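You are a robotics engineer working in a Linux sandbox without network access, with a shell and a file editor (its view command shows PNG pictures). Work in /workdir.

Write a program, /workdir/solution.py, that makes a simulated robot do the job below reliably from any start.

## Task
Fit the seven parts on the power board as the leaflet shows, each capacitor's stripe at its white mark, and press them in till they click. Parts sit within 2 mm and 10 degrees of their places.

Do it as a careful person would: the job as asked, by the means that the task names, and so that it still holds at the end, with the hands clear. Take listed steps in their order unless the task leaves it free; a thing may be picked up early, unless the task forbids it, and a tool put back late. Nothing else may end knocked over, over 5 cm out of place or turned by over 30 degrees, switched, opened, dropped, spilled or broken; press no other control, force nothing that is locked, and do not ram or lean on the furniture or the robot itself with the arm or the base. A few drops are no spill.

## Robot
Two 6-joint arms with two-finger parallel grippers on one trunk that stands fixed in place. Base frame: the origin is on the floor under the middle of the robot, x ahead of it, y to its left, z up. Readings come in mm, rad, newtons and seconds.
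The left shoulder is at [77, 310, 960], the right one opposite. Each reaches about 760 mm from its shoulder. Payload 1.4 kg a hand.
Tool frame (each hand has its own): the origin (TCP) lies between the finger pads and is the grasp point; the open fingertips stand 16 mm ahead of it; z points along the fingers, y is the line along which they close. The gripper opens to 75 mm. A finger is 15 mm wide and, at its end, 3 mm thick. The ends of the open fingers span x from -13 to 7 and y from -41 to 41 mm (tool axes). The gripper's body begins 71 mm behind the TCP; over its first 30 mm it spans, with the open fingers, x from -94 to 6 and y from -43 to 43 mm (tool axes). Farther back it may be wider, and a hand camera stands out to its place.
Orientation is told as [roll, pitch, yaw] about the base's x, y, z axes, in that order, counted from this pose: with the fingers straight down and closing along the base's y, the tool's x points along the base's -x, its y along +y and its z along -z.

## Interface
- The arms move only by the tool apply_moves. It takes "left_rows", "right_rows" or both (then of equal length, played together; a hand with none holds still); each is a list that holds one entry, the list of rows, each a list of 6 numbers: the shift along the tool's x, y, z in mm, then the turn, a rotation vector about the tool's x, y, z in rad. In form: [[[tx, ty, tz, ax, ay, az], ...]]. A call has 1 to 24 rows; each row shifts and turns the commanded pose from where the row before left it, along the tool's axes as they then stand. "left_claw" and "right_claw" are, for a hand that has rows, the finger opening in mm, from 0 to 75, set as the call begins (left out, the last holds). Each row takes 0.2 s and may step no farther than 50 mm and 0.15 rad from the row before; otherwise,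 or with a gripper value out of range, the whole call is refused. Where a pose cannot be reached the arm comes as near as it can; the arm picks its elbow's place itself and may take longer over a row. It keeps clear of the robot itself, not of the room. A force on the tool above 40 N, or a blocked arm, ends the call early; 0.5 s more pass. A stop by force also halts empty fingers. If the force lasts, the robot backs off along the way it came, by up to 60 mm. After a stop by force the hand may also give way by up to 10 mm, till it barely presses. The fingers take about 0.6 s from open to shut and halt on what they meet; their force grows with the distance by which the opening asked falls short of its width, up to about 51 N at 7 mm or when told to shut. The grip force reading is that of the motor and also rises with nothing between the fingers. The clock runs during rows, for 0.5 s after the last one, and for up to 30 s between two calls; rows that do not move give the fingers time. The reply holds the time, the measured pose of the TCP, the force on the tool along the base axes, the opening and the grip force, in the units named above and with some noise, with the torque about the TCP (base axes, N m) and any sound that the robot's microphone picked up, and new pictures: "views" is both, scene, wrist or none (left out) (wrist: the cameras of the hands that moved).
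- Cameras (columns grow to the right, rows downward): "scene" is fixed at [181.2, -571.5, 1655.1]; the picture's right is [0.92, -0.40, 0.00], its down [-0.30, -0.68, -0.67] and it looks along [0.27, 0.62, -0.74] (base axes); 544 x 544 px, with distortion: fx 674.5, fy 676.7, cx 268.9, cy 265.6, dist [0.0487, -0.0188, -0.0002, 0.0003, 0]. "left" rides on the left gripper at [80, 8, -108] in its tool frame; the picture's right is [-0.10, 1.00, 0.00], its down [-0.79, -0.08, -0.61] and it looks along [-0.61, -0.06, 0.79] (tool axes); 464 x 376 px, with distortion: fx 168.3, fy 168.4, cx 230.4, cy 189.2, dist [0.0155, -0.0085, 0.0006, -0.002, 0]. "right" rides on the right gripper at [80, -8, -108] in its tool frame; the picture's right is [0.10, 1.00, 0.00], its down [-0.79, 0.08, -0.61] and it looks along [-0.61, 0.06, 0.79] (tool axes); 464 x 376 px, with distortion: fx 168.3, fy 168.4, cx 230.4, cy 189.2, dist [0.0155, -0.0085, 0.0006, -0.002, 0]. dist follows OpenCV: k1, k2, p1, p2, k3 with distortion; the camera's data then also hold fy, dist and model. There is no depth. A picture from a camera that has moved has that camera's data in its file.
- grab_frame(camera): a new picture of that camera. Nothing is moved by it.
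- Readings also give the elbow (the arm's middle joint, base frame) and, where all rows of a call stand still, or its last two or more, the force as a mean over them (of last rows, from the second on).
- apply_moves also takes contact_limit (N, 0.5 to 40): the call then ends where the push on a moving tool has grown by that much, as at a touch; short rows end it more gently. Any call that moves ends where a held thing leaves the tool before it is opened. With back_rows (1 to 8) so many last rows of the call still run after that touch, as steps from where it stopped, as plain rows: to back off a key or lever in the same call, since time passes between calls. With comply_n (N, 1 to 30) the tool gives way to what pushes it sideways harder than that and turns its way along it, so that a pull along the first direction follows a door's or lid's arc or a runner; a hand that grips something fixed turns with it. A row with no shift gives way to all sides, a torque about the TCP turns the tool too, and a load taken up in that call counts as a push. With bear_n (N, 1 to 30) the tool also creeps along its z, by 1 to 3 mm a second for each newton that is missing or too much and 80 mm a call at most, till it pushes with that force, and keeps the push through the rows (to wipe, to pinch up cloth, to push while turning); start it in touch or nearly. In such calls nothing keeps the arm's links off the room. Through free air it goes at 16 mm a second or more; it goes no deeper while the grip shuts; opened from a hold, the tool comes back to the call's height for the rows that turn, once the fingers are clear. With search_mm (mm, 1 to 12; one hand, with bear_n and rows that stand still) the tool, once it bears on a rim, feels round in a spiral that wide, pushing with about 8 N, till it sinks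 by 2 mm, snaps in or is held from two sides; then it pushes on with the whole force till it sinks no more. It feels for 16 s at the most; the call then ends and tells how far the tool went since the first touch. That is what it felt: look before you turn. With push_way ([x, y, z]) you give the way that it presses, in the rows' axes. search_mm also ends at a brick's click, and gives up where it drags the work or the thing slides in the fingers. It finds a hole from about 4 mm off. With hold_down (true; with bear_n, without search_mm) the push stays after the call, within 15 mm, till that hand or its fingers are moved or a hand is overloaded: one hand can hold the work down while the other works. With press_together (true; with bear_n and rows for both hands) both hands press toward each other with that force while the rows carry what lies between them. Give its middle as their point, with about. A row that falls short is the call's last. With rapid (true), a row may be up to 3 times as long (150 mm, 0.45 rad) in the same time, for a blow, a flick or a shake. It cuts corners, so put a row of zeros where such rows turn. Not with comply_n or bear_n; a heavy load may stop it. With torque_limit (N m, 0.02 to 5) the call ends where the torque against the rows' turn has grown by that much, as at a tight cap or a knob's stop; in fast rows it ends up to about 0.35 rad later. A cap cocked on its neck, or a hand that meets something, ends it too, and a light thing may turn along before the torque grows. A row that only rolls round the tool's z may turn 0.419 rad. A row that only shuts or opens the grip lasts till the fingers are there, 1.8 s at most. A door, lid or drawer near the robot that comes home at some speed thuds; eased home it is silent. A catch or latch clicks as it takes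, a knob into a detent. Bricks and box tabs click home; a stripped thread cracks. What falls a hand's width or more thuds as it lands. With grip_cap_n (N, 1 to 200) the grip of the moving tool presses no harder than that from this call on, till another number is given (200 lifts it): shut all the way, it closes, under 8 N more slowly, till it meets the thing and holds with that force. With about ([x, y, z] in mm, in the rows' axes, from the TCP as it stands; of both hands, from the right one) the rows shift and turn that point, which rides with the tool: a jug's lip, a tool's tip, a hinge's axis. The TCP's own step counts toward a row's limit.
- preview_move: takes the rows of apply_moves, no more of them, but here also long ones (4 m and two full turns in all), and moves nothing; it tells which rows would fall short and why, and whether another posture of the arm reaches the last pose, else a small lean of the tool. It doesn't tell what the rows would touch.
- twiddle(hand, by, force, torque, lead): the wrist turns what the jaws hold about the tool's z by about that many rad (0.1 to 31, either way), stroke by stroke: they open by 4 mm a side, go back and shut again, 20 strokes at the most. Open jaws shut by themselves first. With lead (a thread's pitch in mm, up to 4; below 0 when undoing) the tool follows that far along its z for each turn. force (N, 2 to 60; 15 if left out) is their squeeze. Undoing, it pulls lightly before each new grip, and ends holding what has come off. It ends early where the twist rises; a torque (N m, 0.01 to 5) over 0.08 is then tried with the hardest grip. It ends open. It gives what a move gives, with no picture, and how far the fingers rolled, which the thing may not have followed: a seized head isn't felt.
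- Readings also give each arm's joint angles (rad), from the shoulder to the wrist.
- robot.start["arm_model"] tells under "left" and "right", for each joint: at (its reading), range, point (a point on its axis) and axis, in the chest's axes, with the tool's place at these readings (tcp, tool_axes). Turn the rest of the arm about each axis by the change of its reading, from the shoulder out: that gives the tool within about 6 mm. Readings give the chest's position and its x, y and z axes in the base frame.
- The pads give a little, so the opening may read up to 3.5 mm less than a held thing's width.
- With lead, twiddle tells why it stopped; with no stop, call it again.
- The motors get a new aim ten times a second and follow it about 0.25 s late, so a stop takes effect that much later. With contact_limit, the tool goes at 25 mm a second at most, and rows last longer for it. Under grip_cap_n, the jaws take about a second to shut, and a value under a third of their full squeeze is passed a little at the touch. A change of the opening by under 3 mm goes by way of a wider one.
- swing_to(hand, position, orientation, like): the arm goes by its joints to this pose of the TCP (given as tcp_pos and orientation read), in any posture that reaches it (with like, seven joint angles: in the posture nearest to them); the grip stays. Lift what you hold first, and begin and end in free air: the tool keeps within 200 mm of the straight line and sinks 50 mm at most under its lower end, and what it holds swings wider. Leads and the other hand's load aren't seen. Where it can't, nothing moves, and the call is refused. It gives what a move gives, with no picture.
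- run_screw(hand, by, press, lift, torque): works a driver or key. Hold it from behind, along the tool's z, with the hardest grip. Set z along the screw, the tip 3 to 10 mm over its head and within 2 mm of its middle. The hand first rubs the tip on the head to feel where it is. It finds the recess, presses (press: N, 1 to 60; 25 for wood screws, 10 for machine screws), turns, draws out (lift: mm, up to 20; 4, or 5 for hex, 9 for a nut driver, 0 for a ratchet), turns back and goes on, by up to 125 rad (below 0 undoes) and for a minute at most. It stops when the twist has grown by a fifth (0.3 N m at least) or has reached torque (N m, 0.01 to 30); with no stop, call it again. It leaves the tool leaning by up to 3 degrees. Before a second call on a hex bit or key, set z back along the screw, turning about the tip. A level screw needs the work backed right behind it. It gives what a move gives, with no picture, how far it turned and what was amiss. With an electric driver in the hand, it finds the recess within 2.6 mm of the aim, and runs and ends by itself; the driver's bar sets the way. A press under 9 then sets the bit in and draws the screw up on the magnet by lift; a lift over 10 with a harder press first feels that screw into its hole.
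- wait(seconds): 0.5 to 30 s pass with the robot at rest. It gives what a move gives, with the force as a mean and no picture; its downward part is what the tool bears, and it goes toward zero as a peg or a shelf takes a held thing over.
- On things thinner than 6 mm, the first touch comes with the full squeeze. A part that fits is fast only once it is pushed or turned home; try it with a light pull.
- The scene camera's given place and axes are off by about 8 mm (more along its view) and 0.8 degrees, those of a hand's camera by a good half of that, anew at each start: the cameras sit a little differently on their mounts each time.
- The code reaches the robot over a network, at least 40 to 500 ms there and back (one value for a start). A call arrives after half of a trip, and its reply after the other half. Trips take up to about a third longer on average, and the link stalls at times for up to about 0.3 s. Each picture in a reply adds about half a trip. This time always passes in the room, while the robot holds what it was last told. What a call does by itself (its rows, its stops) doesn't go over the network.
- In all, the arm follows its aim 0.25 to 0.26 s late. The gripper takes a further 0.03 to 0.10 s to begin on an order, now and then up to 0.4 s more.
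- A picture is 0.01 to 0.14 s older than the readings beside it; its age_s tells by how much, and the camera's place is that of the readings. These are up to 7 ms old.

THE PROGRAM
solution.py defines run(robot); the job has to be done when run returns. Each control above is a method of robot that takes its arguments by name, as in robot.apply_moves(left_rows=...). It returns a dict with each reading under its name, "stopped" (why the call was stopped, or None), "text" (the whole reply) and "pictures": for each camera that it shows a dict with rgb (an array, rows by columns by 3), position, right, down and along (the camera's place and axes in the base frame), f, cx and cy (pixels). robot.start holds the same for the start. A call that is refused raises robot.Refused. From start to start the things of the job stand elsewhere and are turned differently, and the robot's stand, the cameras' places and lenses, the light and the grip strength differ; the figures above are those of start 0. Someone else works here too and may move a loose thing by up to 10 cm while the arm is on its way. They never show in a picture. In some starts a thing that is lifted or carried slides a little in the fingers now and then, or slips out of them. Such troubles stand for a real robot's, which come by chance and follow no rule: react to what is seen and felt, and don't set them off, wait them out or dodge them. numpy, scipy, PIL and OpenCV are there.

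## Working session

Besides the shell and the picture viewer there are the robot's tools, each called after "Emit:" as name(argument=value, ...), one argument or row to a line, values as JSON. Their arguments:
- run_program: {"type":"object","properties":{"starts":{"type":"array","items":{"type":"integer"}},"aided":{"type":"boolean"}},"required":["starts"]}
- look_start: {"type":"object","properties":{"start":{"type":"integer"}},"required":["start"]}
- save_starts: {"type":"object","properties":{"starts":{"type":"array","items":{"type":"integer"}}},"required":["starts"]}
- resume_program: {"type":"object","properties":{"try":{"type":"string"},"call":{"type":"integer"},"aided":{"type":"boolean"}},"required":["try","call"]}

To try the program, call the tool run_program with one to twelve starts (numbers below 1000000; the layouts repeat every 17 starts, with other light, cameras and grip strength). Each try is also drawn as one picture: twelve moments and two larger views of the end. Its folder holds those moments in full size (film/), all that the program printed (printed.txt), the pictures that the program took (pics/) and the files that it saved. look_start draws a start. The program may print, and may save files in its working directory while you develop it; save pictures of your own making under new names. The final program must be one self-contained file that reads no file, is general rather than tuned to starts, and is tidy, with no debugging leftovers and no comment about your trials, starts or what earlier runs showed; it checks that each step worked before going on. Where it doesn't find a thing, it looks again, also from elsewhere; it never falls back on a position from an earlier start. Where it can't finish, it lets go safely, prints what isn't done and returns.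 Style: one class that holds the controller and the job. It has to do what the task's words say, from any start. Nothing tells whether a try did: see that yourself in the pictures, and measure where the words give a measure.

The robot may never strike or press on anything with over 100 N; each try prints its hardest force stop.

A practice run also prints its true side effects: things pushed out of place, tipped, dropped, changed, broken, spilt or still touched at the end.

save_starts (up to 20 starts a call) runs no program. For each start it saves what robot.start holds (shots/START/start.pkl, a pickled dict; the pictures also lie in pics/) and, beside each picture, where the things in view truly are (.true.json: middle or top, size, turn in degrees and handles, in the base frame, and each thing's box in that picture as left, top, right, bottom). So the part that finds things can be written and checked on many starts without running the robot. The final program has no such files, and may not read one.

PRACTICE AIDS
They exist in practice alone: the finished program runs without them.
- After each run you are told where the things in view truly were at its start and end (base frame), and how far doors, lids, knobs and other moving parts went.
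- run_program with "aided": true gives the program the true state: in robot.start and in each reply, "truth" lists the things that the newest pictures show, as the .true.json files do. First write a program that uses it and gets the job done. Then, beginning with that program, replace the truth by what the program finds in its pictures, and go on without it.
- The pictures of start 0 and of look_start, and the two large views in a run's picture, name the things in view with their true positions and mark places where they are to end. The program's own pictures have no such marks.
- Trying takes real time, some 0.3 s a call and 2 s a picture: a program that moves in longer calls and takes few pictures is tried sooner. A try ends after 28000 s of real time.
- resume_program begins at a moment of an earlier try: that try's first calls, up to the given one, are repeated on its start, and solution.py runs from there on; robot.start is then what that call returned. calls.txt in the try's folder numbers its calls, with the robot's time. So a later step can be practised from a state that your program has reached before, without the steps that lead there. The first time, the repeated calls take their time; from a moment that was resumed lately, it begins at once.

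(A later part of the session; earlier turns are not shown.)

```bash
                aside = spread * (self.chance.normal() * unit(ray * (1, 1, 0)) + 0.5 * self.chance.normal(size=3) * (1, 1, 0))
                self.log("CYCLE", part.kind.name, count, aside)  #DBG
                lead = self.feel_in(hand, pose(None, aside) @ frame @ pose(rot_z(spread * 2 * DEG * self.chance.normal())), lead)
                if not self.clicked() and (self.tool(hand) @ held.grip)[2, 3] < frame[2, 3] + 0.3:
                    self.press(hand, frame[:3, 3], (8, 11, 14))
                if self.clicked():
                    self.press(hand, frame[:3, 3], (4, 2.5))
                    if self.clicked():
                        return self.let_go(hand, seat)
            held.doubt, part.ways = 1.0, [Record(turn=turned, cost=0.0) for turned in [np.eye(4)] + part.kind.twins]
            self.shunned[hand].append(self.joints[hand])
            raise Mishap(f"the {part.kind.name} doesn't go into its holes")
        except Mishap:
            self.lift(hand)
            raise

    def let_go(self, hand, seat):
        """Opens the fingers as far as there is room, and leaves the seated part."""
        held, tool = self.held[hand], self.tool(hand)[None]
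        part, self.held[hand] = held.part, None
        gaps = {room: self.hand_gaps(hand, shift(z=4) @ tool, round(held.width + room))[0] for room in (RELEASE_ROOM, 12, 18)}
        part.pose, part.seated = self.board @ seat, True
        self.set_claw(hand, held.width + max(room for room, gap in gaps.items() if gap > min(gaps[RELEASE_ROOM] - 0.5, 4)))
        self.log("released", self.opening(hand), self.heard)  #DBG
        try:
            self.lift(hand)
        finally:
            part.fast = self.clicked()

    def press_home(self, part):
        """Presses on a seated part's top with the shut fingers."""
        top = np.r_[part.kind.tips.mean(0)[:2] * 0.5, part.kind.height]
        pokes = np.array([(tool_pose(top, yaw * DEG, pitch * DEG) @ shift(z=-TIP_Z), 0, 100, top)
                          for yaw in range(0, 360, 20) for pitch in (0, 15, 30)], GRASP)
        costs = {hand: self.grasp_costs(hand, part.pose, pokes, 0, HOVER * UP, part) for hand in SIDE}
        hand = min(SIDE, key=lambda hand: costs[hand].min())
        if costs[hand].min() == np.inf:
            raise Mishap(f"no hand gets at the {part.kind.name}'s top")
        target = part.pose @ pokes["tool"][costs[hand].argmin()]
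        self.claw[hand] = 0.0
        self.travel(hand, self.joints_near(hand, shift(z=30) @ target))
        lead = self.approach(hand, shift(z=9) @ target, 16 * UP)
        self.heard = []
        way = self.against_friction(hand, [self.joints_near(hand, shift(z=z) @ target) for z in (6, 3, 0)], lead)
        self.drive({hand: way + [self.pushing(hand, way[-1], target[:3, 3], -force * UP) for force in (3, 6, 9)]})
        self.lift(hand)
        part.fast = self.clicked()
        if not part.fast:
            self.shunned[hand].append(way[-1])
            raise Mishap(f"the {part.kind.name} doesn't click")

E
cat > src/80_job.py <<'E'
    # ------------------------------------------------------------ the job

    def prepare_job(self):
        self.chance = np.random.default_rng(0)
        self.grasps = {kind.name: grasps_of(kind) for kind in (JACK, CHOKE, SMALL_CAP, TRANSFORMER, HEAT_SINK, LARGE_CAP)}
        self.held = {hand: None for hand in SIDE}
        self.shunned = {hand: [] for hand in SIDE}
        self.parts = [Record(kind=kind, place=place, pose=None, last_seen=None, laid_down=0, seated=False, fast=False)
                      for kind, place in LEAFLET]
        self.white = {hand: np.full(3, 255.0) for hand in SIDE}
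        self.fixtures = {}
        self.open_table = np.zeros((len(MAP_Y), len(MAP_X)), bool)
        self.rest_joints = {hand: inverse(hand, tool_pose((270, 300 * side, 960), 0, 15 * DEG)) for hand, side in SIDE.items()}
        self.aloft = np.tile(np.eye(4), (12000, 1, 1))
        self.aloft[:, :3, :3] = Rotation.from_quat(self.chance.normal(size=(12000, 4))).as_matrix()
        self.aloft[:, :3, 3] = self.chance.uniform((300, -120, 855), (420, 120, 960), (12000, 3))

    def advance(self, part):
        """Takes a part one step on its way into the board."""
        hand = self.holder(part)
        if part.seated:
            self.press_home(part)
        elif hand is None and part.pose is None:
            self.find_again(part)
        elif hand is None:
            self.pick(part)
        elif self.held[hand].doubt:
            self.inspect(hand)
        else:
            plan = self.plan(part, {hand: (grasp_of(part.kind, self.held[hand].grip)[None], np.zeros(1))}, True)
            self.log("PLAN", part.kind.name, hand, plan.cost, "seat" if plan.seat is not None else ("pass", plan.take["width"], plan.take["area"], self.passing_costs(hand, grasp_of(part.kind, self.held[hand].grip), plan.take[None])) if plan.take is not None else "lay", grasp_of(part.kind, self.held[hand].grip)["area"])  #DBG
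            if plan.seat is not None:
                self.insert(hand, plan.seat)
            elif plan.take is not None:
                self.hand_over(hand, plan)
            else:
                self.lay_down(hand, self.best_laying(hand))

    def attempt(self, step, *arguments):
        """Tells whether a step worked, and prints why if it didn't."""
        try:
            step(*arguments)
        except (Mishap, self.robot.Refused) as mishap:
            print(f"Setback: {mishap}.")
            self.log("!!!", mishap)  #DBG
            return False
        return True

    def fit(self, part):
        self.shunned, setbacks = {hand: [] for hand in SIDE}, 0
        self.log("=====", part.kind.name, time.process_time())  #DBG
        for _ in range(40):
            setbacks += not self.attempt(self.advance, part)
            if part.fast or setbacks > SETBACKS:
                break
            if self.reply["clock"] > LIMIT: break  #DBG
        for hand in SIDE:
            if self.held[hand]:
                self.attempt(self.put_away, hand)

    def put_away(self, hand):
        frames, costs = self.laying_options(hand)
        if costs.min() == np.inf:
            raise Mishap(f"the {hand} hand can't lay its part down")
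        self.lay_down(hand, frames[costs.argmin()])

    def run(self):
        if any(self.attempt(self.survey) for _ in range(2)):
            self.attempt(self.find_parts, list(SIDE))
            for part in self.parts:
                if self.reply["clock"] > LIMIT: break  #DBG
                if not any(self.held.values()):
                    self.fit(part)
            for hand in list(SIDE) * 2:
                self.attempt(self.park, hand)
        undone = [part.kind.name for part in self.parts if not part.fast]
        print("Not fitted: " + ", ".join(undone) + "." if undone else "All seven parts have clicked in.")


def run(robot):
    BoardFitter(robot).run()
E
python3 - <<'E'
def sub(path,a,b,n=1):
    s=open(path).read(); assert s.count(a)>=1,(path,a); open(path,'w').write(s.replace(a,b) if n==0 else s.replace(a,b,n))
import os;os.chdir('/workdir')
sub('src/50_rig.py','''class BoardFitter:''','''class Moved(Mishap):
    """A part isn't where it was seen."""


class BoardFitter:''')
sub('src/35_grasp.py','''24000
''','''24000
SETBACKS = 8
SIDES = np.array([unit(way) for way in itertools.product((-2, -1, 0, 1, 2), repeat=3) if 2 in np.abs(way)])
''')
sub('src/30_parts.py','''def fixture(frame''','''def grown(kind, margin):
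    """A part's bodies with a margin all round."""
    return [Record(axis=body.axis, middle=body.middle, half=body.half + margin, stripe=0) for body in kind.bodies]


def fixture(frame''')
sub('src/65_survey.py','''            grown = [Record(axis=body.axis, middle=body.middle, half=body.half + 1.5, stripe=0) for body in part.kind.bodies]
            shot.cover = np.minimum(shot.cover, cast(grown, shot.rays, inv(part.pose) @ shot.camera)[0])''','''            shot.cover = np.minimum(shot.cover, cast(grown(part.kind, 1.5), shot.rays, inv(part.pose) @ shot.camera)[0])''')
sub('src/75_insert.py','''        rays, camera, held = view.lens.rays[::2, ::2], self.camera(view), self.held[hand]
        hidden = self.own_hand(view, rays) < np.inf
        frames = [(part.kind, part.pose) for part in self.parts if part.seated]
        for kind, frame in frames + [(held.part.kind, self.tool(hand) @ held.grip)] * bool(held):
''','''        rays, camera, held = view.lens.rays[::2, ::2], self.camera(view), self.held[hand]
        hidden = self.own_hand(view, rays) < np.inf
        frames = [(part.kind, part.pose) for part in self.parts if part.seated]
        for kind, frame in frames + [(held.part.kind, self.tool(hand) @ held.grip)]:
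''')
E
python3 - <<'E'
import pickle,json
s=pickle.load(open('/workdir/shots/0/start.pkl','rb'));print(s.keys());print({k:(v if k!='rgb' else v.shape) for k,v in s['pictures']['left'].items()})
print(open('/workdir/shots/0/pics/000_scene.true.json').read()[:1500])
E
grep -h -m3 "heard" runs/014_start1700/calls.txt | head -3; cat runs/014_start1700/printed.txt | head -20
```

```text
dict_keys(['stopped', 'text', 'clock', 'left_tcp_pos', 'left_orientation', 'left_ft_force', 'left_moment', 'left_grip_width', 'left_gripper_force', 'left_joint angles', 'left_elbow', 'right_tcp_pos', 'right_orientation', 'right_ft_force', 'right_moment', 'right_grip_width', 'right_gripper_force', 'right_joint angles', 'right_elbow', 'chest position', 'chest axes', 'pictures', 'arm_model'])
{'position': array([ 195.2,  457.7, 1091.7]), 'right': array([0.0949, 0.9954, 0.0091]), 'down': array([ 0.7877, -0.0807,  0.6108]), 'along': array([ 0.6087, -0.0508, -0.7917]), 'f': 168.3, 'cx': 230.4, 'cy': 189.2, 'fy': 168.4, 'dist': array([ 0.0155, -0.0085,  0.0006, -0.002 ,  0.    ]), 'model': 'radial', 'age_s': 0.044, 'rgb': (376, 464, 3)}
{"time_s": 0.0, "things": [{"name": "barrel jack", "centre": [505.0, -135.0, 779.0], "size": [22.0, 13.0, 16.0], "yaw": -86.0, "tilt": 0, "foot_top_z": [771.0, 787.0], "box": [341, 400, 355, 417]}, {"name": "ring choke", "centre": [361.0, 237.0, 782.0], "size": [22.0, 14.0, 29.0], "yaw": 45.0, "tilt": 95, "foot_top_z": [774.0, 791.0], "box": [170, 261, 186, 275]}, {"name": "small capacitor", "centre": [361.0, -101.0, 773.0], "size": [13.0, 13.0, 26.0], "yaw": -94.0, "tilt": 180, "foot_top_z": [760.0, 786.0], "box": [246, 420, 255, 436]}, {"name": "small capacitor", "centre": [402.0, -142.0, 785.0], "size": [13.0, 13.0, 26.0], "yaw": 4.0, "tilt": 0, "foot_top_z": [771.0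, 798.0], "box": [283, 428, 293, 443]}, {"name": "transformer", "centre": [446.0, 256.0, 786.0], "size": [30.0, 26.0, 30.0], "yaw": -70.0, "tilt": 0, "foot_top_z": [771.0, 801.0], "box": [209, 234, 229, 256]}, {"name": "heat sink", "centre": [528.0, 220.0, 768.0], "size": [24.0, 15.0, 32.0], "yaw": -111.0, "tilt": 108, "foot_top_z": [756.0, 780.0], "box": [258, 244, 277, 261]}, {"name": "large capacitor", "centre": [452.0, -138.0, 790.0], "size": [22.0, 22.0, 36.0], "yaw": -176.0, "tilt": 0, "foot_top_z": [771.0, 808.0], "box": [310, 407, 326, 432]}, {"name": "left parts block", "centre": [446.0, 256.0, 768.0], "size": [56.0, 200.0, 16.0], "yaw": -70.0, "tilt": 0, "foot_top_z": [760.0, 776.0], "box": [166, 216, 269, 291]}, {"name": "right parts block", "centre": [432.0, -140.0, 768.0], "size": [56.0, 200.0, 16.0
```

```bash
cd /workdir && ls -la src dev | head -120 && wc -l src/* && cat dev/build.py dev/dbg.py dev/rec.py
```

```text
dev:
total 19020
drwxr-xr-x 2 agent agent    4096 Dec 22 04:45 .
drwxr-xr-x 8 agent agent    4096 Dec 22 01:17 ..
-rw-r--r-- 1 agent agent 9501561 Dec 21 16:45 b8.pkl
-rw-r--r-- 1 agent agent 9501561 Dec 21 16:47 b8b.pkl
-rw-r--r-- 1 agent agent    1853 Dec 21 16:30 base0.py
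-rw-r--r-- 1 agent agent    4552 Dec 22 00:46 base1.py
-rw-r--r-- 1 agent agent    4588 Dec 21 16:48 bfit.py
-rw-r--r-- 1 agent agent     462 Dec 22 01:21 build.py
-rw-r--r-- 1 agent agent  128936 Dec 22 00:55 cal7.pkl
-rw-r--r-- 1 agent agent     736 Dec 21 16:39 camu.py
-rw-r--r-- 1 agent agent    1021 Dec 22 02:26 dbg.py
-rw-r--r-- 1 agent agent    2279 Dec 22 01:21 ex.py
-rw-r--r-- 1 agent agent    2911 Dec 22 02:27 fake.py
-rw-r--r-- 1 agent agent     595 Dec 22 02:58 fake2.py
-rw-r--r-- 1 agent agent     610 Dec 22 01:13 lay.py
-rw-r--r-- 1 agent agent    3958 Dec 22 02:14 lib.py
-rw-r--r-- 1 agent agent     817 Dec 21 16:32 mont.py
-rw-r--r-- 1 agent agent    1574 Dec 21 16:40 p1.py
-rw-r--r-- 1 agent agent    1763 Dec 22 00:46 p2.py
-rw-r--r-- 1 agent agent    3009 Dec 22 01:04 p3.py
-rw-r--r-- 1 agent agent    4426 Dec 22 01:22 p4.py
-rw-r--r-- 1 agent agent    2166 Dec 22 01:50 p5.py
-rw-r--r-- 1 agent agent    6926 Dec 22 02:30 p6.py
-rw-r--r-- 1 agent agent    1900 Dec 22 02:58 p7.py
-rw-r--r-- 1 agent agent    6249 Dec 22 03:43 p8.py
-rw-r--r-- 1 agent agent     454 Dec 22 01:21 rec.py
-rw-r--r-- 1 agent agent    1665 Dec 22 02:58 res.py
-rw-r--r-- 1 agent agent    1208 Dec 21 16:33 t1.py
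-rw-r--r-- 1 agent agent    2664 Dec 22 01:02 t10.py
-rw-r--r-- 1 agent agent     806 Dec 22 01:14 t11.py
-rw-r--r-- 1 agent agent     741 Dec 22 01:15 t12.py
-rw-r--r-- 1 agent agent    1338 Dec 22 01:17 t13.py
-rw-r--r-- 1 agent agent    1163 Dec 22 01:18 t14.py
-rw-r--r-- 1 agent agent    1435 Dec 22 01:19 t15.py
-rw-r--r-- 1 agent agent     327 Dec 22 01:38 t16.py
-rw-r--r-- 1 agent agent    1010 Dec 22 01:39 t17.py
-rw-r--r-- 1 agent agent     648 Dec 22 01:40 t18.py
-rw-r--r-- 1 agent agent     892 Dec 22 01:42 t19.py
-rw-r--r-- 1 agent agent     499 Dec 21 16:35 t2.py
-rw-r--r-- 1 agent agent    1034 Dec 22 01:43 t20.py
-rw-r--r-- 1 agent agent     798 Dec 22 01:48 t21.py
-rw-r--r-- 1 agent agent     778 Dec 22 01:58 t22.py
-rw-r--r-- 1 agent agent     515 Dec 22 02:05 t23.py
-rw-r--r-- 1 agent agent     690 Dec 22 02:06 t24.py
-rw-r--r-- 1 agent agent     623 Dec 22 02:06 t25.py
-rw-r--r-- 1 agent agent     408 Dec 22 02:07 t26.py
-rw-r--r-- 1 agent agent     261 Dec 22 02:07 t27.py
-rw-r--r-- 1 agent agent     983 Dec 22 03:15 t28.py
-rw-r--r-- 1 agent agent    1676 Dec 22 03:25 t29.py
-rw-r--r-- 1 agent agent     491 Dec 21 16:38 t3.py
-rw-r--r-- 1 agent agent    1616 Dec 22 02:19 t30.py
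-rw-r--r-- 1 agent agent    1122 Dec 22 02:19 t31.py
-rw-r--r-- 1 agent agent    1005 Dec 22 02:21 t32.py
-rw-r--r-- 1 agent agent    1033 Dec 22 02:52 t33.py
-rw-r--r-- 1 agent agent     595 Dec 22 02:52 t34.py
-rw-r--r-- 1 agent agent    1180 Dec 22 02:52 t35.py
-rw-r--r-- 1 agent agent     560 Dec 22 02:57 t36.py
-rw-r--r-- 1 agent agent     199 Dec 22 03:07 t37.py
-rw-r--r-- 1 agent agent     963 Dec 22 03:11 t38.py
-rw-r--r-- 1 agent agent     779 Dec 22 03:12 t39.py
-rw-r--r-- 1 agent agent     750 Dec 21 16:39 t4.py
-rw-r--r-- 1 agent agent    1024 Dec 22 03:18 t40.py
-rw-r--r-- 1 agent agent     933 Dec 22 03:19 t41.py
-rw-r--r-- 1 agent agent     350 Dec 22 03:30 t42.py
-rw-r--r-- 1 agent agent    3484 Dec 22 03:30 t43.py
-rw-r--r-- 1 agent agent    1032 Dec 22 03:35 t44.py
-rw-r--r-- 1 agent agent     909 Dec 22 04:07 t45.py
-rw-r--r-- 1 agent agent    1327 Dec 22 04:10 t46.py
-rw-r--r-- 1 agent agent     685 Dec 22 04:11 t47.py
-rw-r--r-- 1 agent agent    1522 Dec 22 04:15 t48.py
-rw-r--r-- 1 agent agent     694 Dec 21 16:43 t5.py
-rw-r--r-- 1 agent agent    1750 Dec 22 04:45 t50.py
-rw-r--r-- 1 agent agent    1767 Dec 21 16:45 t6.py
-rw-r--r-- 1 agent agent    1485 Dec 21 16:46 t7.py
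-rw-r--r-- 1 agent agent    1159 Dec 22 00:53 t8.py
-rw-r--r-- 1 agent agent     365 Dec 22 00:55 t9.py
-rw-r--r-- 1 agent agent   17180 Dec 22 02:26 truth.json

src:
total 160
drwxr-xr-x 2 agent agent  4096 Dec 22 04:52 .
drwxr-xr-x 8 agent agent  4096 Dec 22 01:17 ..
-rw-r--r-- 1 agent agent  8108 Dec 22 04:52 00_head.py
-rw-r--r-- 1 agent agent  8597 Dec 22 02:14 10_cam.py
-rw-r--r-- 1 agent agent  3483 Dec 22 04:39 20_hand.py
-rw-r--r-- 1 agent agent  8675 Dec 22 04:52 30_parts.py
-rw-r--r-- 1 agent agent  4725 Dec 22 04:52 35_grasp.py
-rw-r--r-- 1 agent agent 17005 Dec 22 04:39 40_fit.py
-rw-r--r-- 1 agent agent  4033 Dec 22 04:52 45_map.py
-rw-r--r-- 1 agent agent 13720 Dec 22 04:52 50_rig.py
-rw-r--r-- 1 agent agent  9167 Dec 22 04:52 60_plan.py
-rw-r--r-- 1 agent agent 19731 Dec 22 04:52 65_survey.py
-rw-r--r-- 1 agent agent 11772 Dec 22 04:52 68_choose.py
-rw-r--r-- 1 agent agent 12157 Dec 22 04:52 70_hold.py
-rw-r--r-- 1 agent agent  6743 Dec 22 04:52 75_insert.py
-rw-r--r-- 1 agent agent  3854 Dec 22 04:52 80_job.py
   217 src/00_head.py
   173 src/10_cam.py
    80 src/20_hand.py
   159 src/30_parts.py
    90 src/35_grasp.py
   306 src/40_fit.py
    93 src/45_map.py
   266 src/50_rig.py
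   158 src/60_plan.py
   332 src/65_survey.py
   187 src/68_choose.py
   200 src/70_hold.py
   111 src/75_insert.py
    81 src/80_job.py
  2453 total
"""build.py dev <script>  |  build.py final"""
import sys,glob,re
src=''.join(open(f).read() for f in sorted(glob.glob('/workdir/src/*.py')))
if sys.argv[1]=='final':
    src=''.join(l for l in src.splitlines(True) if '#DBG' not in l)
else:
    src+=open('/workdir/dev/dbg.py').read()+open('/workdir/dev/rec.py').read()+open(sys.argv[2]).read()
compile(src,'solution.py','exec'); open('/workdir/solution.py','w').write(src); print(len(src.splitlines()),'lines')

import os, pickle, time, threading, sys, json
np.set_printoptions(precision=2, suppress=True, linewidth=220)
def watchdog(seconds):
    t=threading.Timer(seconds,lambda: os._exit(3)); t.daemon=True; t.start()
def _log(self,*a):
    if not hasattr(self,'_out'): self._out=open('out.txt','w')
    print('%.0f'%self.reply['clock'],*[('%.2f'%x if isinstance(x,(float,np.floating)) else x) for x in a],file=self._out,flush=True)
BoardFitter.log=_log
def deg6(t): return np.asarray(t)*[1,1,1,1/DEG,1/DEG,1/DEG]
def _keep(self,what,*a):
    import copy
    def slim(x):
        if isinstance(x,list): return [slim(y) for y in x]
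        if isinstance(x,Record) and hasattr(x,'lens'): x=copy.copy(x);x.lens=None
        return x
    with open('keep.pkl','ab') as o: pickle.dump((what,self.reply['clock'],dict(self.unknowns),self.board,*map(slim,a)),o)
BoardFitter.keep=_keep
def extra(f): return [l for l in f.reply['text'].split('\n') if not l.startswith(('left_','right_','chest','clock','right joints','left joints'))] or ''

class Tape:
    """records every call and reply"""
    def __init__(s,robot):
        s.robot=robot; s.Refused=robot.Refused; s.f=open('tape.pkl','wb'); s.n=0; s.tag=''; s.start=robot.start; s.put('start',{},robot.start)
    def put(s,name,k,r):
        pickle.dump((s.n,name,k,s.tag,r),s.f); s.f.flush(); s.n+=1
    def __getattr__(s,name):
        def call(**k):
            r=getattr(s.robot,name)(**k); s.put(name,k,r); return r
        return call
```

```bash
cd /workdir && cat src/00_head.py src/10_cam.py src/20_hand.py
```

```text
"""Fits the seven parts on the power board.

The hands' cameras find the board, whose print also calibrates the arms. Each part is found by fitting
a model of it to the pictures, picked up, passed to the other hand where it lies the wrong way, set
into its holes and pressed home. Lengths are in mm, angles in rad, poses are 4x4 matrices.
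"""
import contextlib
import functools
import itertools
import math
import re
from types import SimpleNamespace as Record

import cv2
import numpy as np
from numpy.linalg import inv, norm
from scipy.spatial import ConvexHull
from scipy.spatial.transform import Rotation

cv2.setNumThreads(1)
DEG = math.pi / 180
UP = np.array([0.0, 0.0, 1.0])
TABLE_Z, BLOCK_Z, BOARD_Z = 760.0, 776.0, 791.0
TRUNK_X = 140.0


# ---------------------------------------------------------------- geometry

def turn(vector):
    return cv2.Rodrigues(np.array(vector, float))[0]


def turn_of(matrix):
    return cv2.Rodrigues(np.ascontiguousarray(matrix[:3, :3]))[0].ravel()


def rot_x(a):
    c, s = math.cos(a), math.sin(a)
    return np.array([[1, 0, 0], [0, c, -s], [0, s, c]])


def rot_y(a):
    c, s = math.cos(a), math.sin(a)
    return np.array([[c, 0, s], [0, 1, 0], [-s, 0, c]])


def rot_z(a):
    c, s = math.cos(a), math.sin(a)
    return np.array([[c, -s, 0], [s, c, 0], [0, 0, 1]])


def pose(rotation=None, place=(0, 0, 0)):
    result = np.eye(4)
    result[:3, 3] = place
    if rotation is not None:
        result[:3, :3] = rotation
    return result


def shift(x=0.0, y=0.0, z=0.0):
    return pose(None, (x, y, z))


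def twist(six):
    return pose(turn(six[3:]), six[:3])


def twist_of(frame):
    return np.r_[frame[:3, 3], turn_of(frame)]


def carry(frame, points):
    """Points, given in a frame or in each of a stack of frames, in the outer frame."""
    if frame.ndim > 2:
        return points @ frame[:, :3, :3].swapaxes(1, 2) + frame[:, None, :3, 3]
    return np.asarray(points) @ frame[:3, :3].T + frame[:3, 3]


def unit(vector):
    return np.asarray(vector) / (norm(vector) + 1e-12)


def turn_between(a, b):
    """The shortest turn that takes direction a to direction b."""
    axis = np.cross(a, b)
    if norm(axis) < 1e-9:
        axis = 1e-12 * np.cross(a, (0.6, 0.8, 0.1))
    return turn(axis / norm(axis) * math.atan2(norm(axis), np.dot(a, b)))


def angle_between(a, b):
    return math.atan2(norm(np.cross(a, b)), np.dot(a, b))


def skew(v):
    return np.array([[0, -v[2], v[1]], [v[2], 0, -v[0]], [-v[1], v[0], 0]])


def line(start, end, step=40.0, angle=0.13):
    """Poses along the straight way from start to end."""
    way, spin = end[:3, 3] - start[:3, 3], turn_of(start[:3, :3].T @ end[:3, :3])
    count = max(1, math.ceil(max(norm(way) / step, norm(spin) / angle)))
    return [pose(start[:3, :3] @ turn(spin * k / count), start[:3, 3] + way * k / count)
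            for k in range(1, count + 1)]


# ---------------------------------------------------------------- the arms

SIDE = {"left": 1, "right": -1}
OTHER = {"left": "right", "right": "left"}
DOWN = np.diag([-1.0, 1.0, -1.0])
ROOT = {hand: np.array([60.0, 300.0 * side, 960.0]) for hand, side in SIDE.items()}
WRIST_TO_TCP = np.array([44.0, 0.0, 166.3])
UPPER_ARM, FOREARM, FOREARM_BEND = 264.0, math.hypot(245, 60), math.atan2(60, 245)
LOWEST = np.array([-2.5, -1.536, 0.26, -1.536, -1.536, -2.059])
HIGHEST = np.array([2.5, 2.059, 3.054, 1.536, 1.536, 2.059])
DEAD_BAND = np.array([0.0043, 0.0135, 0.009, 0.008, 0.007, 0.007])
STIFFNESS = np.array([80, 80, 80, 10, 10, 10]) * 1e3
PLAY = 0.003
# Spread and usual value of an arm's unknowns: joint zeros, sag per N m, play, base pose, camera mount.
SPREAD = np.r_[[0.03] * 6, 1e-5, 3e-4, 8e-4, 2e-3, 2e-3, 2e-3, 1e-3, [4e-4] * 5,
               [2.0] * 3, [0.008] * 3, 4.0, 4.0, 8.0, [0.01] * 3]
USUAL = np.r_[[0] * 6, 0, 5e-4, 1.7e-3, 5.5e-3, 6e-3, 6e-3, -2.8e-3, -5e-4, 0, 0, -7e-4, -8e-4, [0] * 12]


def tool_pose(place, yaw=0.0, pitch=0.0, roll=0.0):
    """The fingers point down, then lean forward by pitch, and the whole is turned by yaw."""
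    return pose(rot_z(yaw) @ rot_y(-pitch) @ rot_x(roll) @ DOWN, place)


def chain(hand, q):
    """A point on each joint's axis, the axes, and the tool's pose."""
    yaw = rot_z(q[0])
    upper, fore, wrist = yaw @ rot_y(q[1]), yaw @ rot_y(q[1] + q[2] - math.pi / 2), yaw @ rot_y(sum(q[1:4]) - math.pi)
    shoulder = ROOT[hand] + 20 * yaw[:, 0]
    elbow = shoulder + UPPER_ARM * upper[:, 2]
    knuckle = elbow + fore @ (245, 0, 60)
    centre = knuckle - 74 * wrist[:, 2]
    tool = wrist @ rot_x(q[4]) @ rot_z(q[5]) @ DOWN
    points = np.array([ROOT[hand], shoulder, elbow, knuckle, centre, centre])
    axes = np.array([UP, yaw[:, 1], yaw[:, 1], yaw[:, 1], wrist[:, 0], -tool[:, 2]])
    return points, axes, pose(tool, centre + tool @ WRIST_TO_TCP)


def forward(hand, q):
    return chain(hand, q)[2]


def solve(hand, frames):
    """The joint angles of a tool pose, or of a stack of them, whatever the joints' stops; nan if it is too far."""
    m = np.moveaxis(frames[..., :3, :3] @ DOWN, (-2, -1), (0, 1))
    x, y, z = np.moveaxis(frames[..., :3, 3] - frames[..., :3, :3] @ WRIST_TO_TCP - ROOT[hand], -1, 0)
    yaw = np.arctan2(y, x)
    ahead, aside = np.cos(yaw) * m[0] + np.sin(yaw) * m[1], np.cos(yaw) * m[1] - np.sin(yaw) * m[0]
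    pitch = np.arctan2(ahead[2], m[2, 2])
    out, high = np.hypot(x, y) + 74 * np.sin(pitch) - 20, z + 74 * np.cos(pitch)
    bend = (out * out + high * high - UPPER_ARM ** 2 - FOREARM ** 2) / (2 * UPPER_ARM * FOREARM)
    bend = np.arccos(np.where(abs(bend) > 1, np.nan, bend))
    lean = np.arctan2(out, high) - np.arctan2(FOREARM * np.sin(bend), UPPER_ARM + FOREARM * np.cos(bend))
    elbow = bend + FOREARM_BEND
    return np.stack([yaw, lean, elbow, pitch + math.pi - lean - elbow,
                     -np.arctan2(aside[2], np.hypot(aside[0], aside[1])), np.arctan2(aside[0], aside[1])], -1)


def leeway(q):
    """How far the joints are from the nearest stop."""
    return np.nan_to_num(np.minimum(q - LOWEST, HIGHEST - q).min(-1), nan=-1.0)


def inverse(hand, frame, margin=0.0):
    """The joint angles of a tool pose; None where the arm can't take it with that margin to its stops."""
    q = solve(hand, frame)
    return q if leeway(q) >= margin else None


def jacobian(hand, q, point):
    """How a point on the tool shifts and how the tool turns with each joint."""
    points, axes, _ = chain(hand, q)
    return np.vstack([np.cross(axes, point - points).T, axes.T])


def gravity_torque(hand, q):
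    points, axes, tool = chain(hand, q)
    masses = np.array([1.4, 1.0, 0.45, 0.35, 0.55]) * 9.81e-3
    centres = np.array([(points[1] + points[2]) / 2, (points[2] + points[3]) / 2, 0.3 * points[3] + 0.7 * points[4],
                        points[4] + 10 * tool[:3, 2], points[4] + tool[:3, :3] @ (8, 0, 75)])
    borne = np.triu(np.ones((6, 6)))[:, 1:] * masses
    lever = borne @ centres - borne.sum(1)[:, None] * points
    return lever[:, 0] * axes[:, 1] - lever[:, 1] * axes[:, 0]


def joint_error(hand, unknowns, q, slack):
    """By how much the links stand off their motors' readings."""
    return unknowns[:6] + unknowns[6:12] * gravity_torque(hand, q) + unknowns[12:18] * slack


def base_error(hand, unknowns):
    return pose(None, ROOT[hand]) @ twist(unknowns[18:24]) @ pose(None, -ROOT[hand])


def true_pose(hand, unknowns, q, slack):
    return base_error(hand, unknowns) @ forward(hand, q + joint_error(hand, unknowns, q, slack))


def joint_line(hand, start, end, step=45.0, angle=0.14):
    """Joint angles along the straight way in joint space, near enough to each other for one row each."""
    count = max(1, math.ceil(abs(end - start).max() / angle))
    while True:
        way = [start + (end - start) * k / count for k in range(count + 1)]
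        frames = [forward(hand, q) for q in way]
        longest = max(max(norm(a[:3, 3] - b[:3, 3]) / step, norm(turn_of(a[:3, :3].T @ b[:3, :3])) / angle)
                      for a, b in zip(frames, frames[1:]))
        if longest <= 1:
            return way[1:]
        count = max(count + 1, int(count * longest))


# ---------------------------------------------------------------- cameras

def blur(image, sigma):
    return cv2.GaussianBlur(image, (0, 0), sigma)


def make_lens(picture):
    """A camera's inner data, with the ray of every pixel."""
    matrix = np.array([[picture["f"], 0, picture["cx"]], [0, picture["fy"], picture["cy"]], [0, 0, 1.0]])
    dist = np.array(picture["dist"], float)
    rows, columns = picture["rgb"].shape[:2]
    grid = np.dstack(np.meshgrid(np.arange(columns), np.arange(rows))).reshape(-1, 1, 2).astype(float)
    rays = cv2.undistortPointsIter(grid, matrix, dist, None, None, (3, 20, 1e-6))
    straight = cv2.initUndistortRectifyMap(matrix, dist, None, matrix, (columns, rows), cv2.CV_32FC1)
    return Record(matrix=matrix, dist=dist, f=picture["f"], size=(columns, rows), straight=straight,
                  rays=rays.reshape(rows, columns, 2).astype(np.float32))


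def balanced(view):
    return view.rgb / view.white.astype(np.float32)


def camera_pose(picture):
    axes = np.c_[picture["right"], picture["down"], picture["along"]]
    return pose(Rotation.from_matrix(axes).as_matrix(), picture["position"])


def project(lens, camera, points):
    """Pixels of points; those behind the camera or far to its side get a place outside the picture."""
    local = (np.reshape(points, (-1, 3)) - camera[:3, 3]) @ camera[:3, :3]
    depth = np.maximum(local[:, 2], 1e-3)
    x, y = local[:, 0] / depth, local[:, 1] / depth
    k1, k2, p1, p2, k3 = lens.dist
    r = np.minimum(x * x + y * y, 3.6)
    gain = 1 + r * (k1 + r * (k2 + r * k3))
    pixels = np.c_[x * gain + 2 * p1 * x * y + p2 * (r + 2 * x * x), y * gain + p1 * (r + 2 * y * y) + 2 * p2 * x * y]
    pixels = pixels * lens.matrix[(0, 1), (0, 1)] + lens.matrix[:2, 2]
    pixels[r >= 3.6] = -999
    return pixels


def in_picture(lens, pixels, border=2):
    return ((pixels >= border) & (pixels <= np.array(lens.size) - 1 - border)).all(-1)


def fine_rays(lens, box, factor):
    """Rays through a grid that is factor times finer than the pixels of box (left, top, right, bottom)."""
    left, top, right, bottom = box
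    return cv2.resize(lens.rays[top:bottom, left:right], None, fx=factor, fy=factor, interpolation=cv2.INTER_LINEAR)


def on_plane(rays, camera, height=0.0):
    """Where rays meet a level plane: x, y and depth."""
    r = camera[:3, :3].astype(np.float32)
    way = [rays[..., 0] * r[i, 0] + rays[..., 1] * r[i, 1] + r[i, 2] for i in range(3)]
    depth = np.float32(height - camera[2, 3]) / np.minimum(way[2], -1e-3)
    return depth * way[0] + np.float32(camera[0, 3]), depth * way[1] + np.float32(camera[1, 3]), depth


def from_above(lens, camera, image, xs, ys, height):
    """The picture as a map of a level plane."""
    cells = np.c_[(xs[1] - xs[0], 0, 0), (0, ys[1] - ys[0], 0), (xs[0], ys[0], height) - camera[:3, 3]]
    warp = lens.matrix @ camera[:3, :3].T @ cells
    result = cv2.warpPerspective(cv2.remap(image, *lens.straight, cv2.INTER_LINEAR), warp, (len(xs), len(ys)),
                                 flags=cv2.INTER_LINEAR | cv2.WARP_INVERSE_MAP)
    result[warp[2, 0] * np.arange(len(xs)) + warp[2, 1] * np.arange(len(ys))[:, None] + warp[2, 2] < 1] = 0
    return result


def aimed_camera(target, distance, elevation, bearing, high, wide, spin):
    """A hand camera's place and its tool's axes, for a look at target. The angles are in degrees:
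    high and wide tell where in the picture the target appears, spin rolls the hand about the line of sight."""
    aim = rot_z(bearing * DEG) @ rot_y((elevation - 90) * DEG) @ DOWN
    return pose(aim @ rot_z(spin * DEG) @ rot_y((37.6 - high) * DEG) @ rot_x(wide * DEG), target - distance * aim[:, 2])


# ---------------------------------------------------------------- the board's print

PRINT_SCALE = 8
OUTLINES = [(0, 20, 31.7, 27.7), (-43, -26, 23.7, 15.7), (3, -26.3, 25.7, 16.3), (52.4, -28, 24, 14.8)]
RINGS = [(-44, 20, 11.85, 14.1), (44, 29, 7.35, 9.7), (44, 2, 7.35, 9.7)]
HOLES = [(-44, 25), (-44, 15), (-4, 30), (4, 30), (-9, 10), (9, 10), (44, 31.5), (44, 26.5), (44, 4.5), (44, -0.5),
         (-50.5, -26), (-35.5, -26), (-6, -27.5), (12, -27.5), (3, -32), (45, -28), (55, -28), (50, -32.5)]
CHIPS = [(-23, -8), (-18, -8), (27, -8), (27, 16), (27, 36)]


def draw_print():
    """The board's white print and pads, over 140 x 100 mm about its middle."""
    image = np.zeros((200 * PRINT_SCALE, 280 * PRINT_SCALE), np.uint8)

    def fill(points, shade):
        pixels = (np.array(points) + (70, 50)) * 2 * PRINT_SCALE - 0.5
        cv2.fillPoly(image, [np.round(pixels * 16).astype(np.int32)], shade, 8, 4)

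    def arc(u, v, radius, half=math.pi):
        return [(u + radius * math.sin(a), v - radius * math.cos(a)) for a in np.linspace(-half, half, 60)]

    def box(u, v, width, height):
        return [(u + a * width / 2, v + b * height / 2) for a, b in ((-1, -1), (1, -1), (1, 1), (-1, 1))]

    for u, v, width, height in OUTLINES:
        fill(box(u, v, width + 0.6, height + 0.6), 255)
        fill(box(u, v, width - 0.6, height - 0.6), 0)
    for u, v, radius, reach in RINGS:
        fill(arc(u, v, radius + 0.3), 255)
        fill(arc(u, v, radius - 0.3), 0)
        fill([(u, v)] + arc(u, v, reach, 55 * DEG), 255)
    for u, v in HOLES:
        fill(arc(u, v, 2.0), 170)
        fill(arc(u, v, 1.1), 0)
    for u, v in CHIPS:
        fill(box(u, v, 1.6, 3.2), 170)
    fill(arc(0, 3.5, 1.8), 190)
    return blur(cv2.resize(image, None, fx=0.5, fy=0.5, interpolation=cv2.INTER_AREA).astype(np.float32) / 255, 1.0)


PRINT = draw_print()


def search_print(lens, camera, red, reach, yaws, heights):
    """Coarse match of the print near where camera (its pose in the board's frame) expects it."""
    def detail(image):
        return blur(image, 1.2) - blur(image, 4)

    pattern = detail(cv2.resize(PRINT, (140, 100), interpolation=cv2.INTER_AREA))[10:-10, 6:-6]
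    xs, ys = np.arange(-64 - reach, 64 + reach) + 0.5, np.arange(-40 - reach, 40 + reach) + 0.5
    best = (-1.0, camera)
    for height, yaw in itertools.product(heights, yaws):
        trial = pose(rot_z(yaw), (0, 0, height)) @ camera
        seen = np.clip(detail(from_above(lens, trial, red, xs, ys, 0.0)), -0.03, 0.08)
        scores = cv2.matchTemplate(seen, pattern, cv2.TM_CCOEFF_NORMED)
        row, column = np.unravel_index(scores.argmax(), scores.shape)
        if scores.max() > best[0]:
            best = (scores.max(), shift(reach - column, reach - row) @ trial)
    return best[1]


def align_print(lens, camera, red, hidden, sigmas):
    """Refines the camera's pose in the board's frame. Gives it, its covariance and the match; None if unseen."""
    for sigma in np.repeat(sigmas, 2):
        u, v, depth = on_plane(lens.rays, camera)
        inside = (abs(u) < 64) & (abs(v) < 39) & ~hidden
        if inside.sum() < 500:
            return None
        left, top, width, height = cv2.boundingRect(inside.astype(np.uint8))
        crop = np.s_[top:top + height, left:left + width]
        mask = cv2.erode(inside[crop].astype(np.float32), np.ones((3, 3)), borderValue=0)
        near, wide, used = blur(mask, sigma) + 1e-6, blur(mask, 2 * sigma + 2) + 1e-6, mask > 0
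        if used.sum() < 300:
            return None

        def band(image):
            return (blur(image * mask, sigma) / near - blur(image * mask, 2 * sigma + 2) / wide)[used]

        u, v, _ = on_plane(fine_rays(lens, (left, top, left + width, top + height), 3), camera)
        drawn = cv2.remap(PRINT, (u + 70) * PRINT_SCALE - 0.5, (v + 50) * PRINT_SCALE - 0.5, cv2.INTER_LINEAR)
        drawn = blur(cv2.resize(drawn, (width, height), interpolation=cv2.INTER_AREA), 0.8)
        x, y, z = lens.rays[crop][..., 0], lens.rays[crop][..., 1], depth[crop]
        gy, gx = (g * np.float32(lens.f) for g in np.gradient(drawn))
        slopes = np.stack([band(s) for s in (gx / z, gy / z, -(gx * x + gy * y) / z, -gx * x * y - gy * (1 + y * y),
                                             gx * (1 + x * x) + gy * x * y, gy * x - gx * y)], 1).astype(float)
        expected, seen = band(drawn), band(red[crop])
        gain = expected @ seen / (expected @ expected + 1e-9)
        if gain < 0.02:
            return None
        miss = seen / gain - expected
        weight = 1 / (1 + (miss / 0.12) ** 2)
        normal = slopes.T @ (slopes * weight[:, None]) + 1e-6 * np.eye(6)
        camera = camera @ twist(np.linalg.solve(normal, slopes.T @ (miss * weight)))
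    match = expected @ seen / math.sqrt((expected @ expected) * (seen @ seen))
    return camera, inv(normal) * np.mean(weight * miss ** 2) * 40, match


# ---------------------------------------------------------------- the hand's shape, in its tool frame

TIP_Z, FLAT_X, PALM_Z = 15.5, 6.5, -62.0
FINGER_Z = np.array([PALM_Z, -52, -40, -30, -19, -9, 0, 6, 11, TIP_Z])
FINGER_BACK = np.array([-97, -82, -61, -49, -38, -28.5, -20, -14.5, -10, -5.5])
FINGER_THICK = np.array([23.5, 23.5, 19, 15, 10.5, 7, 4.7, 3.7, 3.2, 2.8])


def outside(*beyond):
    """The distance from a shape, given how far a point lies beyond its bounds in ways square to each other."""
    farthest = functools.reduce(np.maximum, beyond)
    return np.where(farthest > 0, np.sqrt(sum(np.maximum(part, 0) ** 2 for part in beyond)), farthest)


def box_distance(points, half):
    return outside(*(abs(points[..., k]) - half[k] for k in range(len(half))))


def box_points(half, spacing):
    """Points on the faces of a box about the origin."""
    grid = np.array(list(itertools.product(*(np.linspace(-h, h, math.ceil(2 * h / spacing) + 1) for h in half))))
    return grid[box_distance(grid, np.array(half)) > -1e-6]


def hand_boxes(hand, opening):
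    """Middles and half sizes of the palm, the motor, the camera's stalk and the camera."""
    side = SIDE[hand]
    return (np.array([(-45, 0, -82), (-44, 0, -150), (28, 4 * side, -118), (81, 8 * side, -114)], float),
            np.array([(52, max(46, opening / 2 + 24), 20), (29, 29, 50), (45, 9, 7), (15, 12, 15)], float))


def off_pad(x, z):
    """How far a point lies outside the outline of the fingers, seen along the line that they close on."""
    along = np.maximum(np.maximum(z - TIP_Z, PALM_Z - z), (np.interp(z, FINGER_Z, FINGER_BACK) - x) * 0.72)
    return outside(along, x - FLAT_X)


def pad_share(x, z):
    """How well the fingers hold at a point."""
    return np.clip((-off_pad(x, z) - 0.3) / 2.5, 0, 1)


def finger_distance(points, opening, stroke=0.0):
    """Distance of points from the fingers, with the room that each sweeps when it opens by a further stroke."""
    x, y, z = points[..., 0], abs(points[..., 1]) - opening / 2, points[..., 2]
    return outside(off_pad(x, z), np.maximum(-y, (y - stroke - np.interp(z, FINGER_Z, FINGER_THICK)) * 0.95))


def body_distance(points, hand, opening):
    return np.min([box_distance(points - middle, half) for middle, half in zip(*hand_boxes(hand, opening))], 0)


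def hand_distance(points, hand, opening):
    return np.minimum(finger_distance(points, opening), body_distance(points, hand, opening))


def finger_points(opening, stroke=0.0):
    x = FLAT_X + (FINGER_BACK - FLAT_X) * np.array([0, 0.33, 0.67, 1])[:, None, None]
    y = (opening / 2 + (FINGER_THICK + stroke) * np.array([0, 1, 0, 1])[:, None]) * np.array([1, 1, -1, -1])[:, None]
    return np.stack(np.broadcast_arrays(x, y, FINGER_Z), -1).reshape(-1, 3)


@functools.lru_cache(None)
def body_points(hand, opening):
    return np.vstack([middle + box_points(half, 36) for middle, half in zip(*hand_boxes(hand, opening))])


@functools.lru_cache(None)
def hand_points(hand, opening):
    return np.vstack([finger_points(opening), body_points(hand, opening)])


def arm_balls(hand, q):
    """Middles and radii of balls that cover the arm from its shoulder to its wrist."""
    _, shoulder, elbow, knuckle, wrist, _ = chain(hand, q)[0]
    middles = np.vstack([np.linspace(shoulder, elbow, 5), np.linspace(elbow, knuckle, 6)[1:],
                         (knuckle + wrist) / 2, wrist])
    return middles, np.array([55, 50, 50, 50, 62, 58, 52, 48, 46, 48, 48, 44.0])
```

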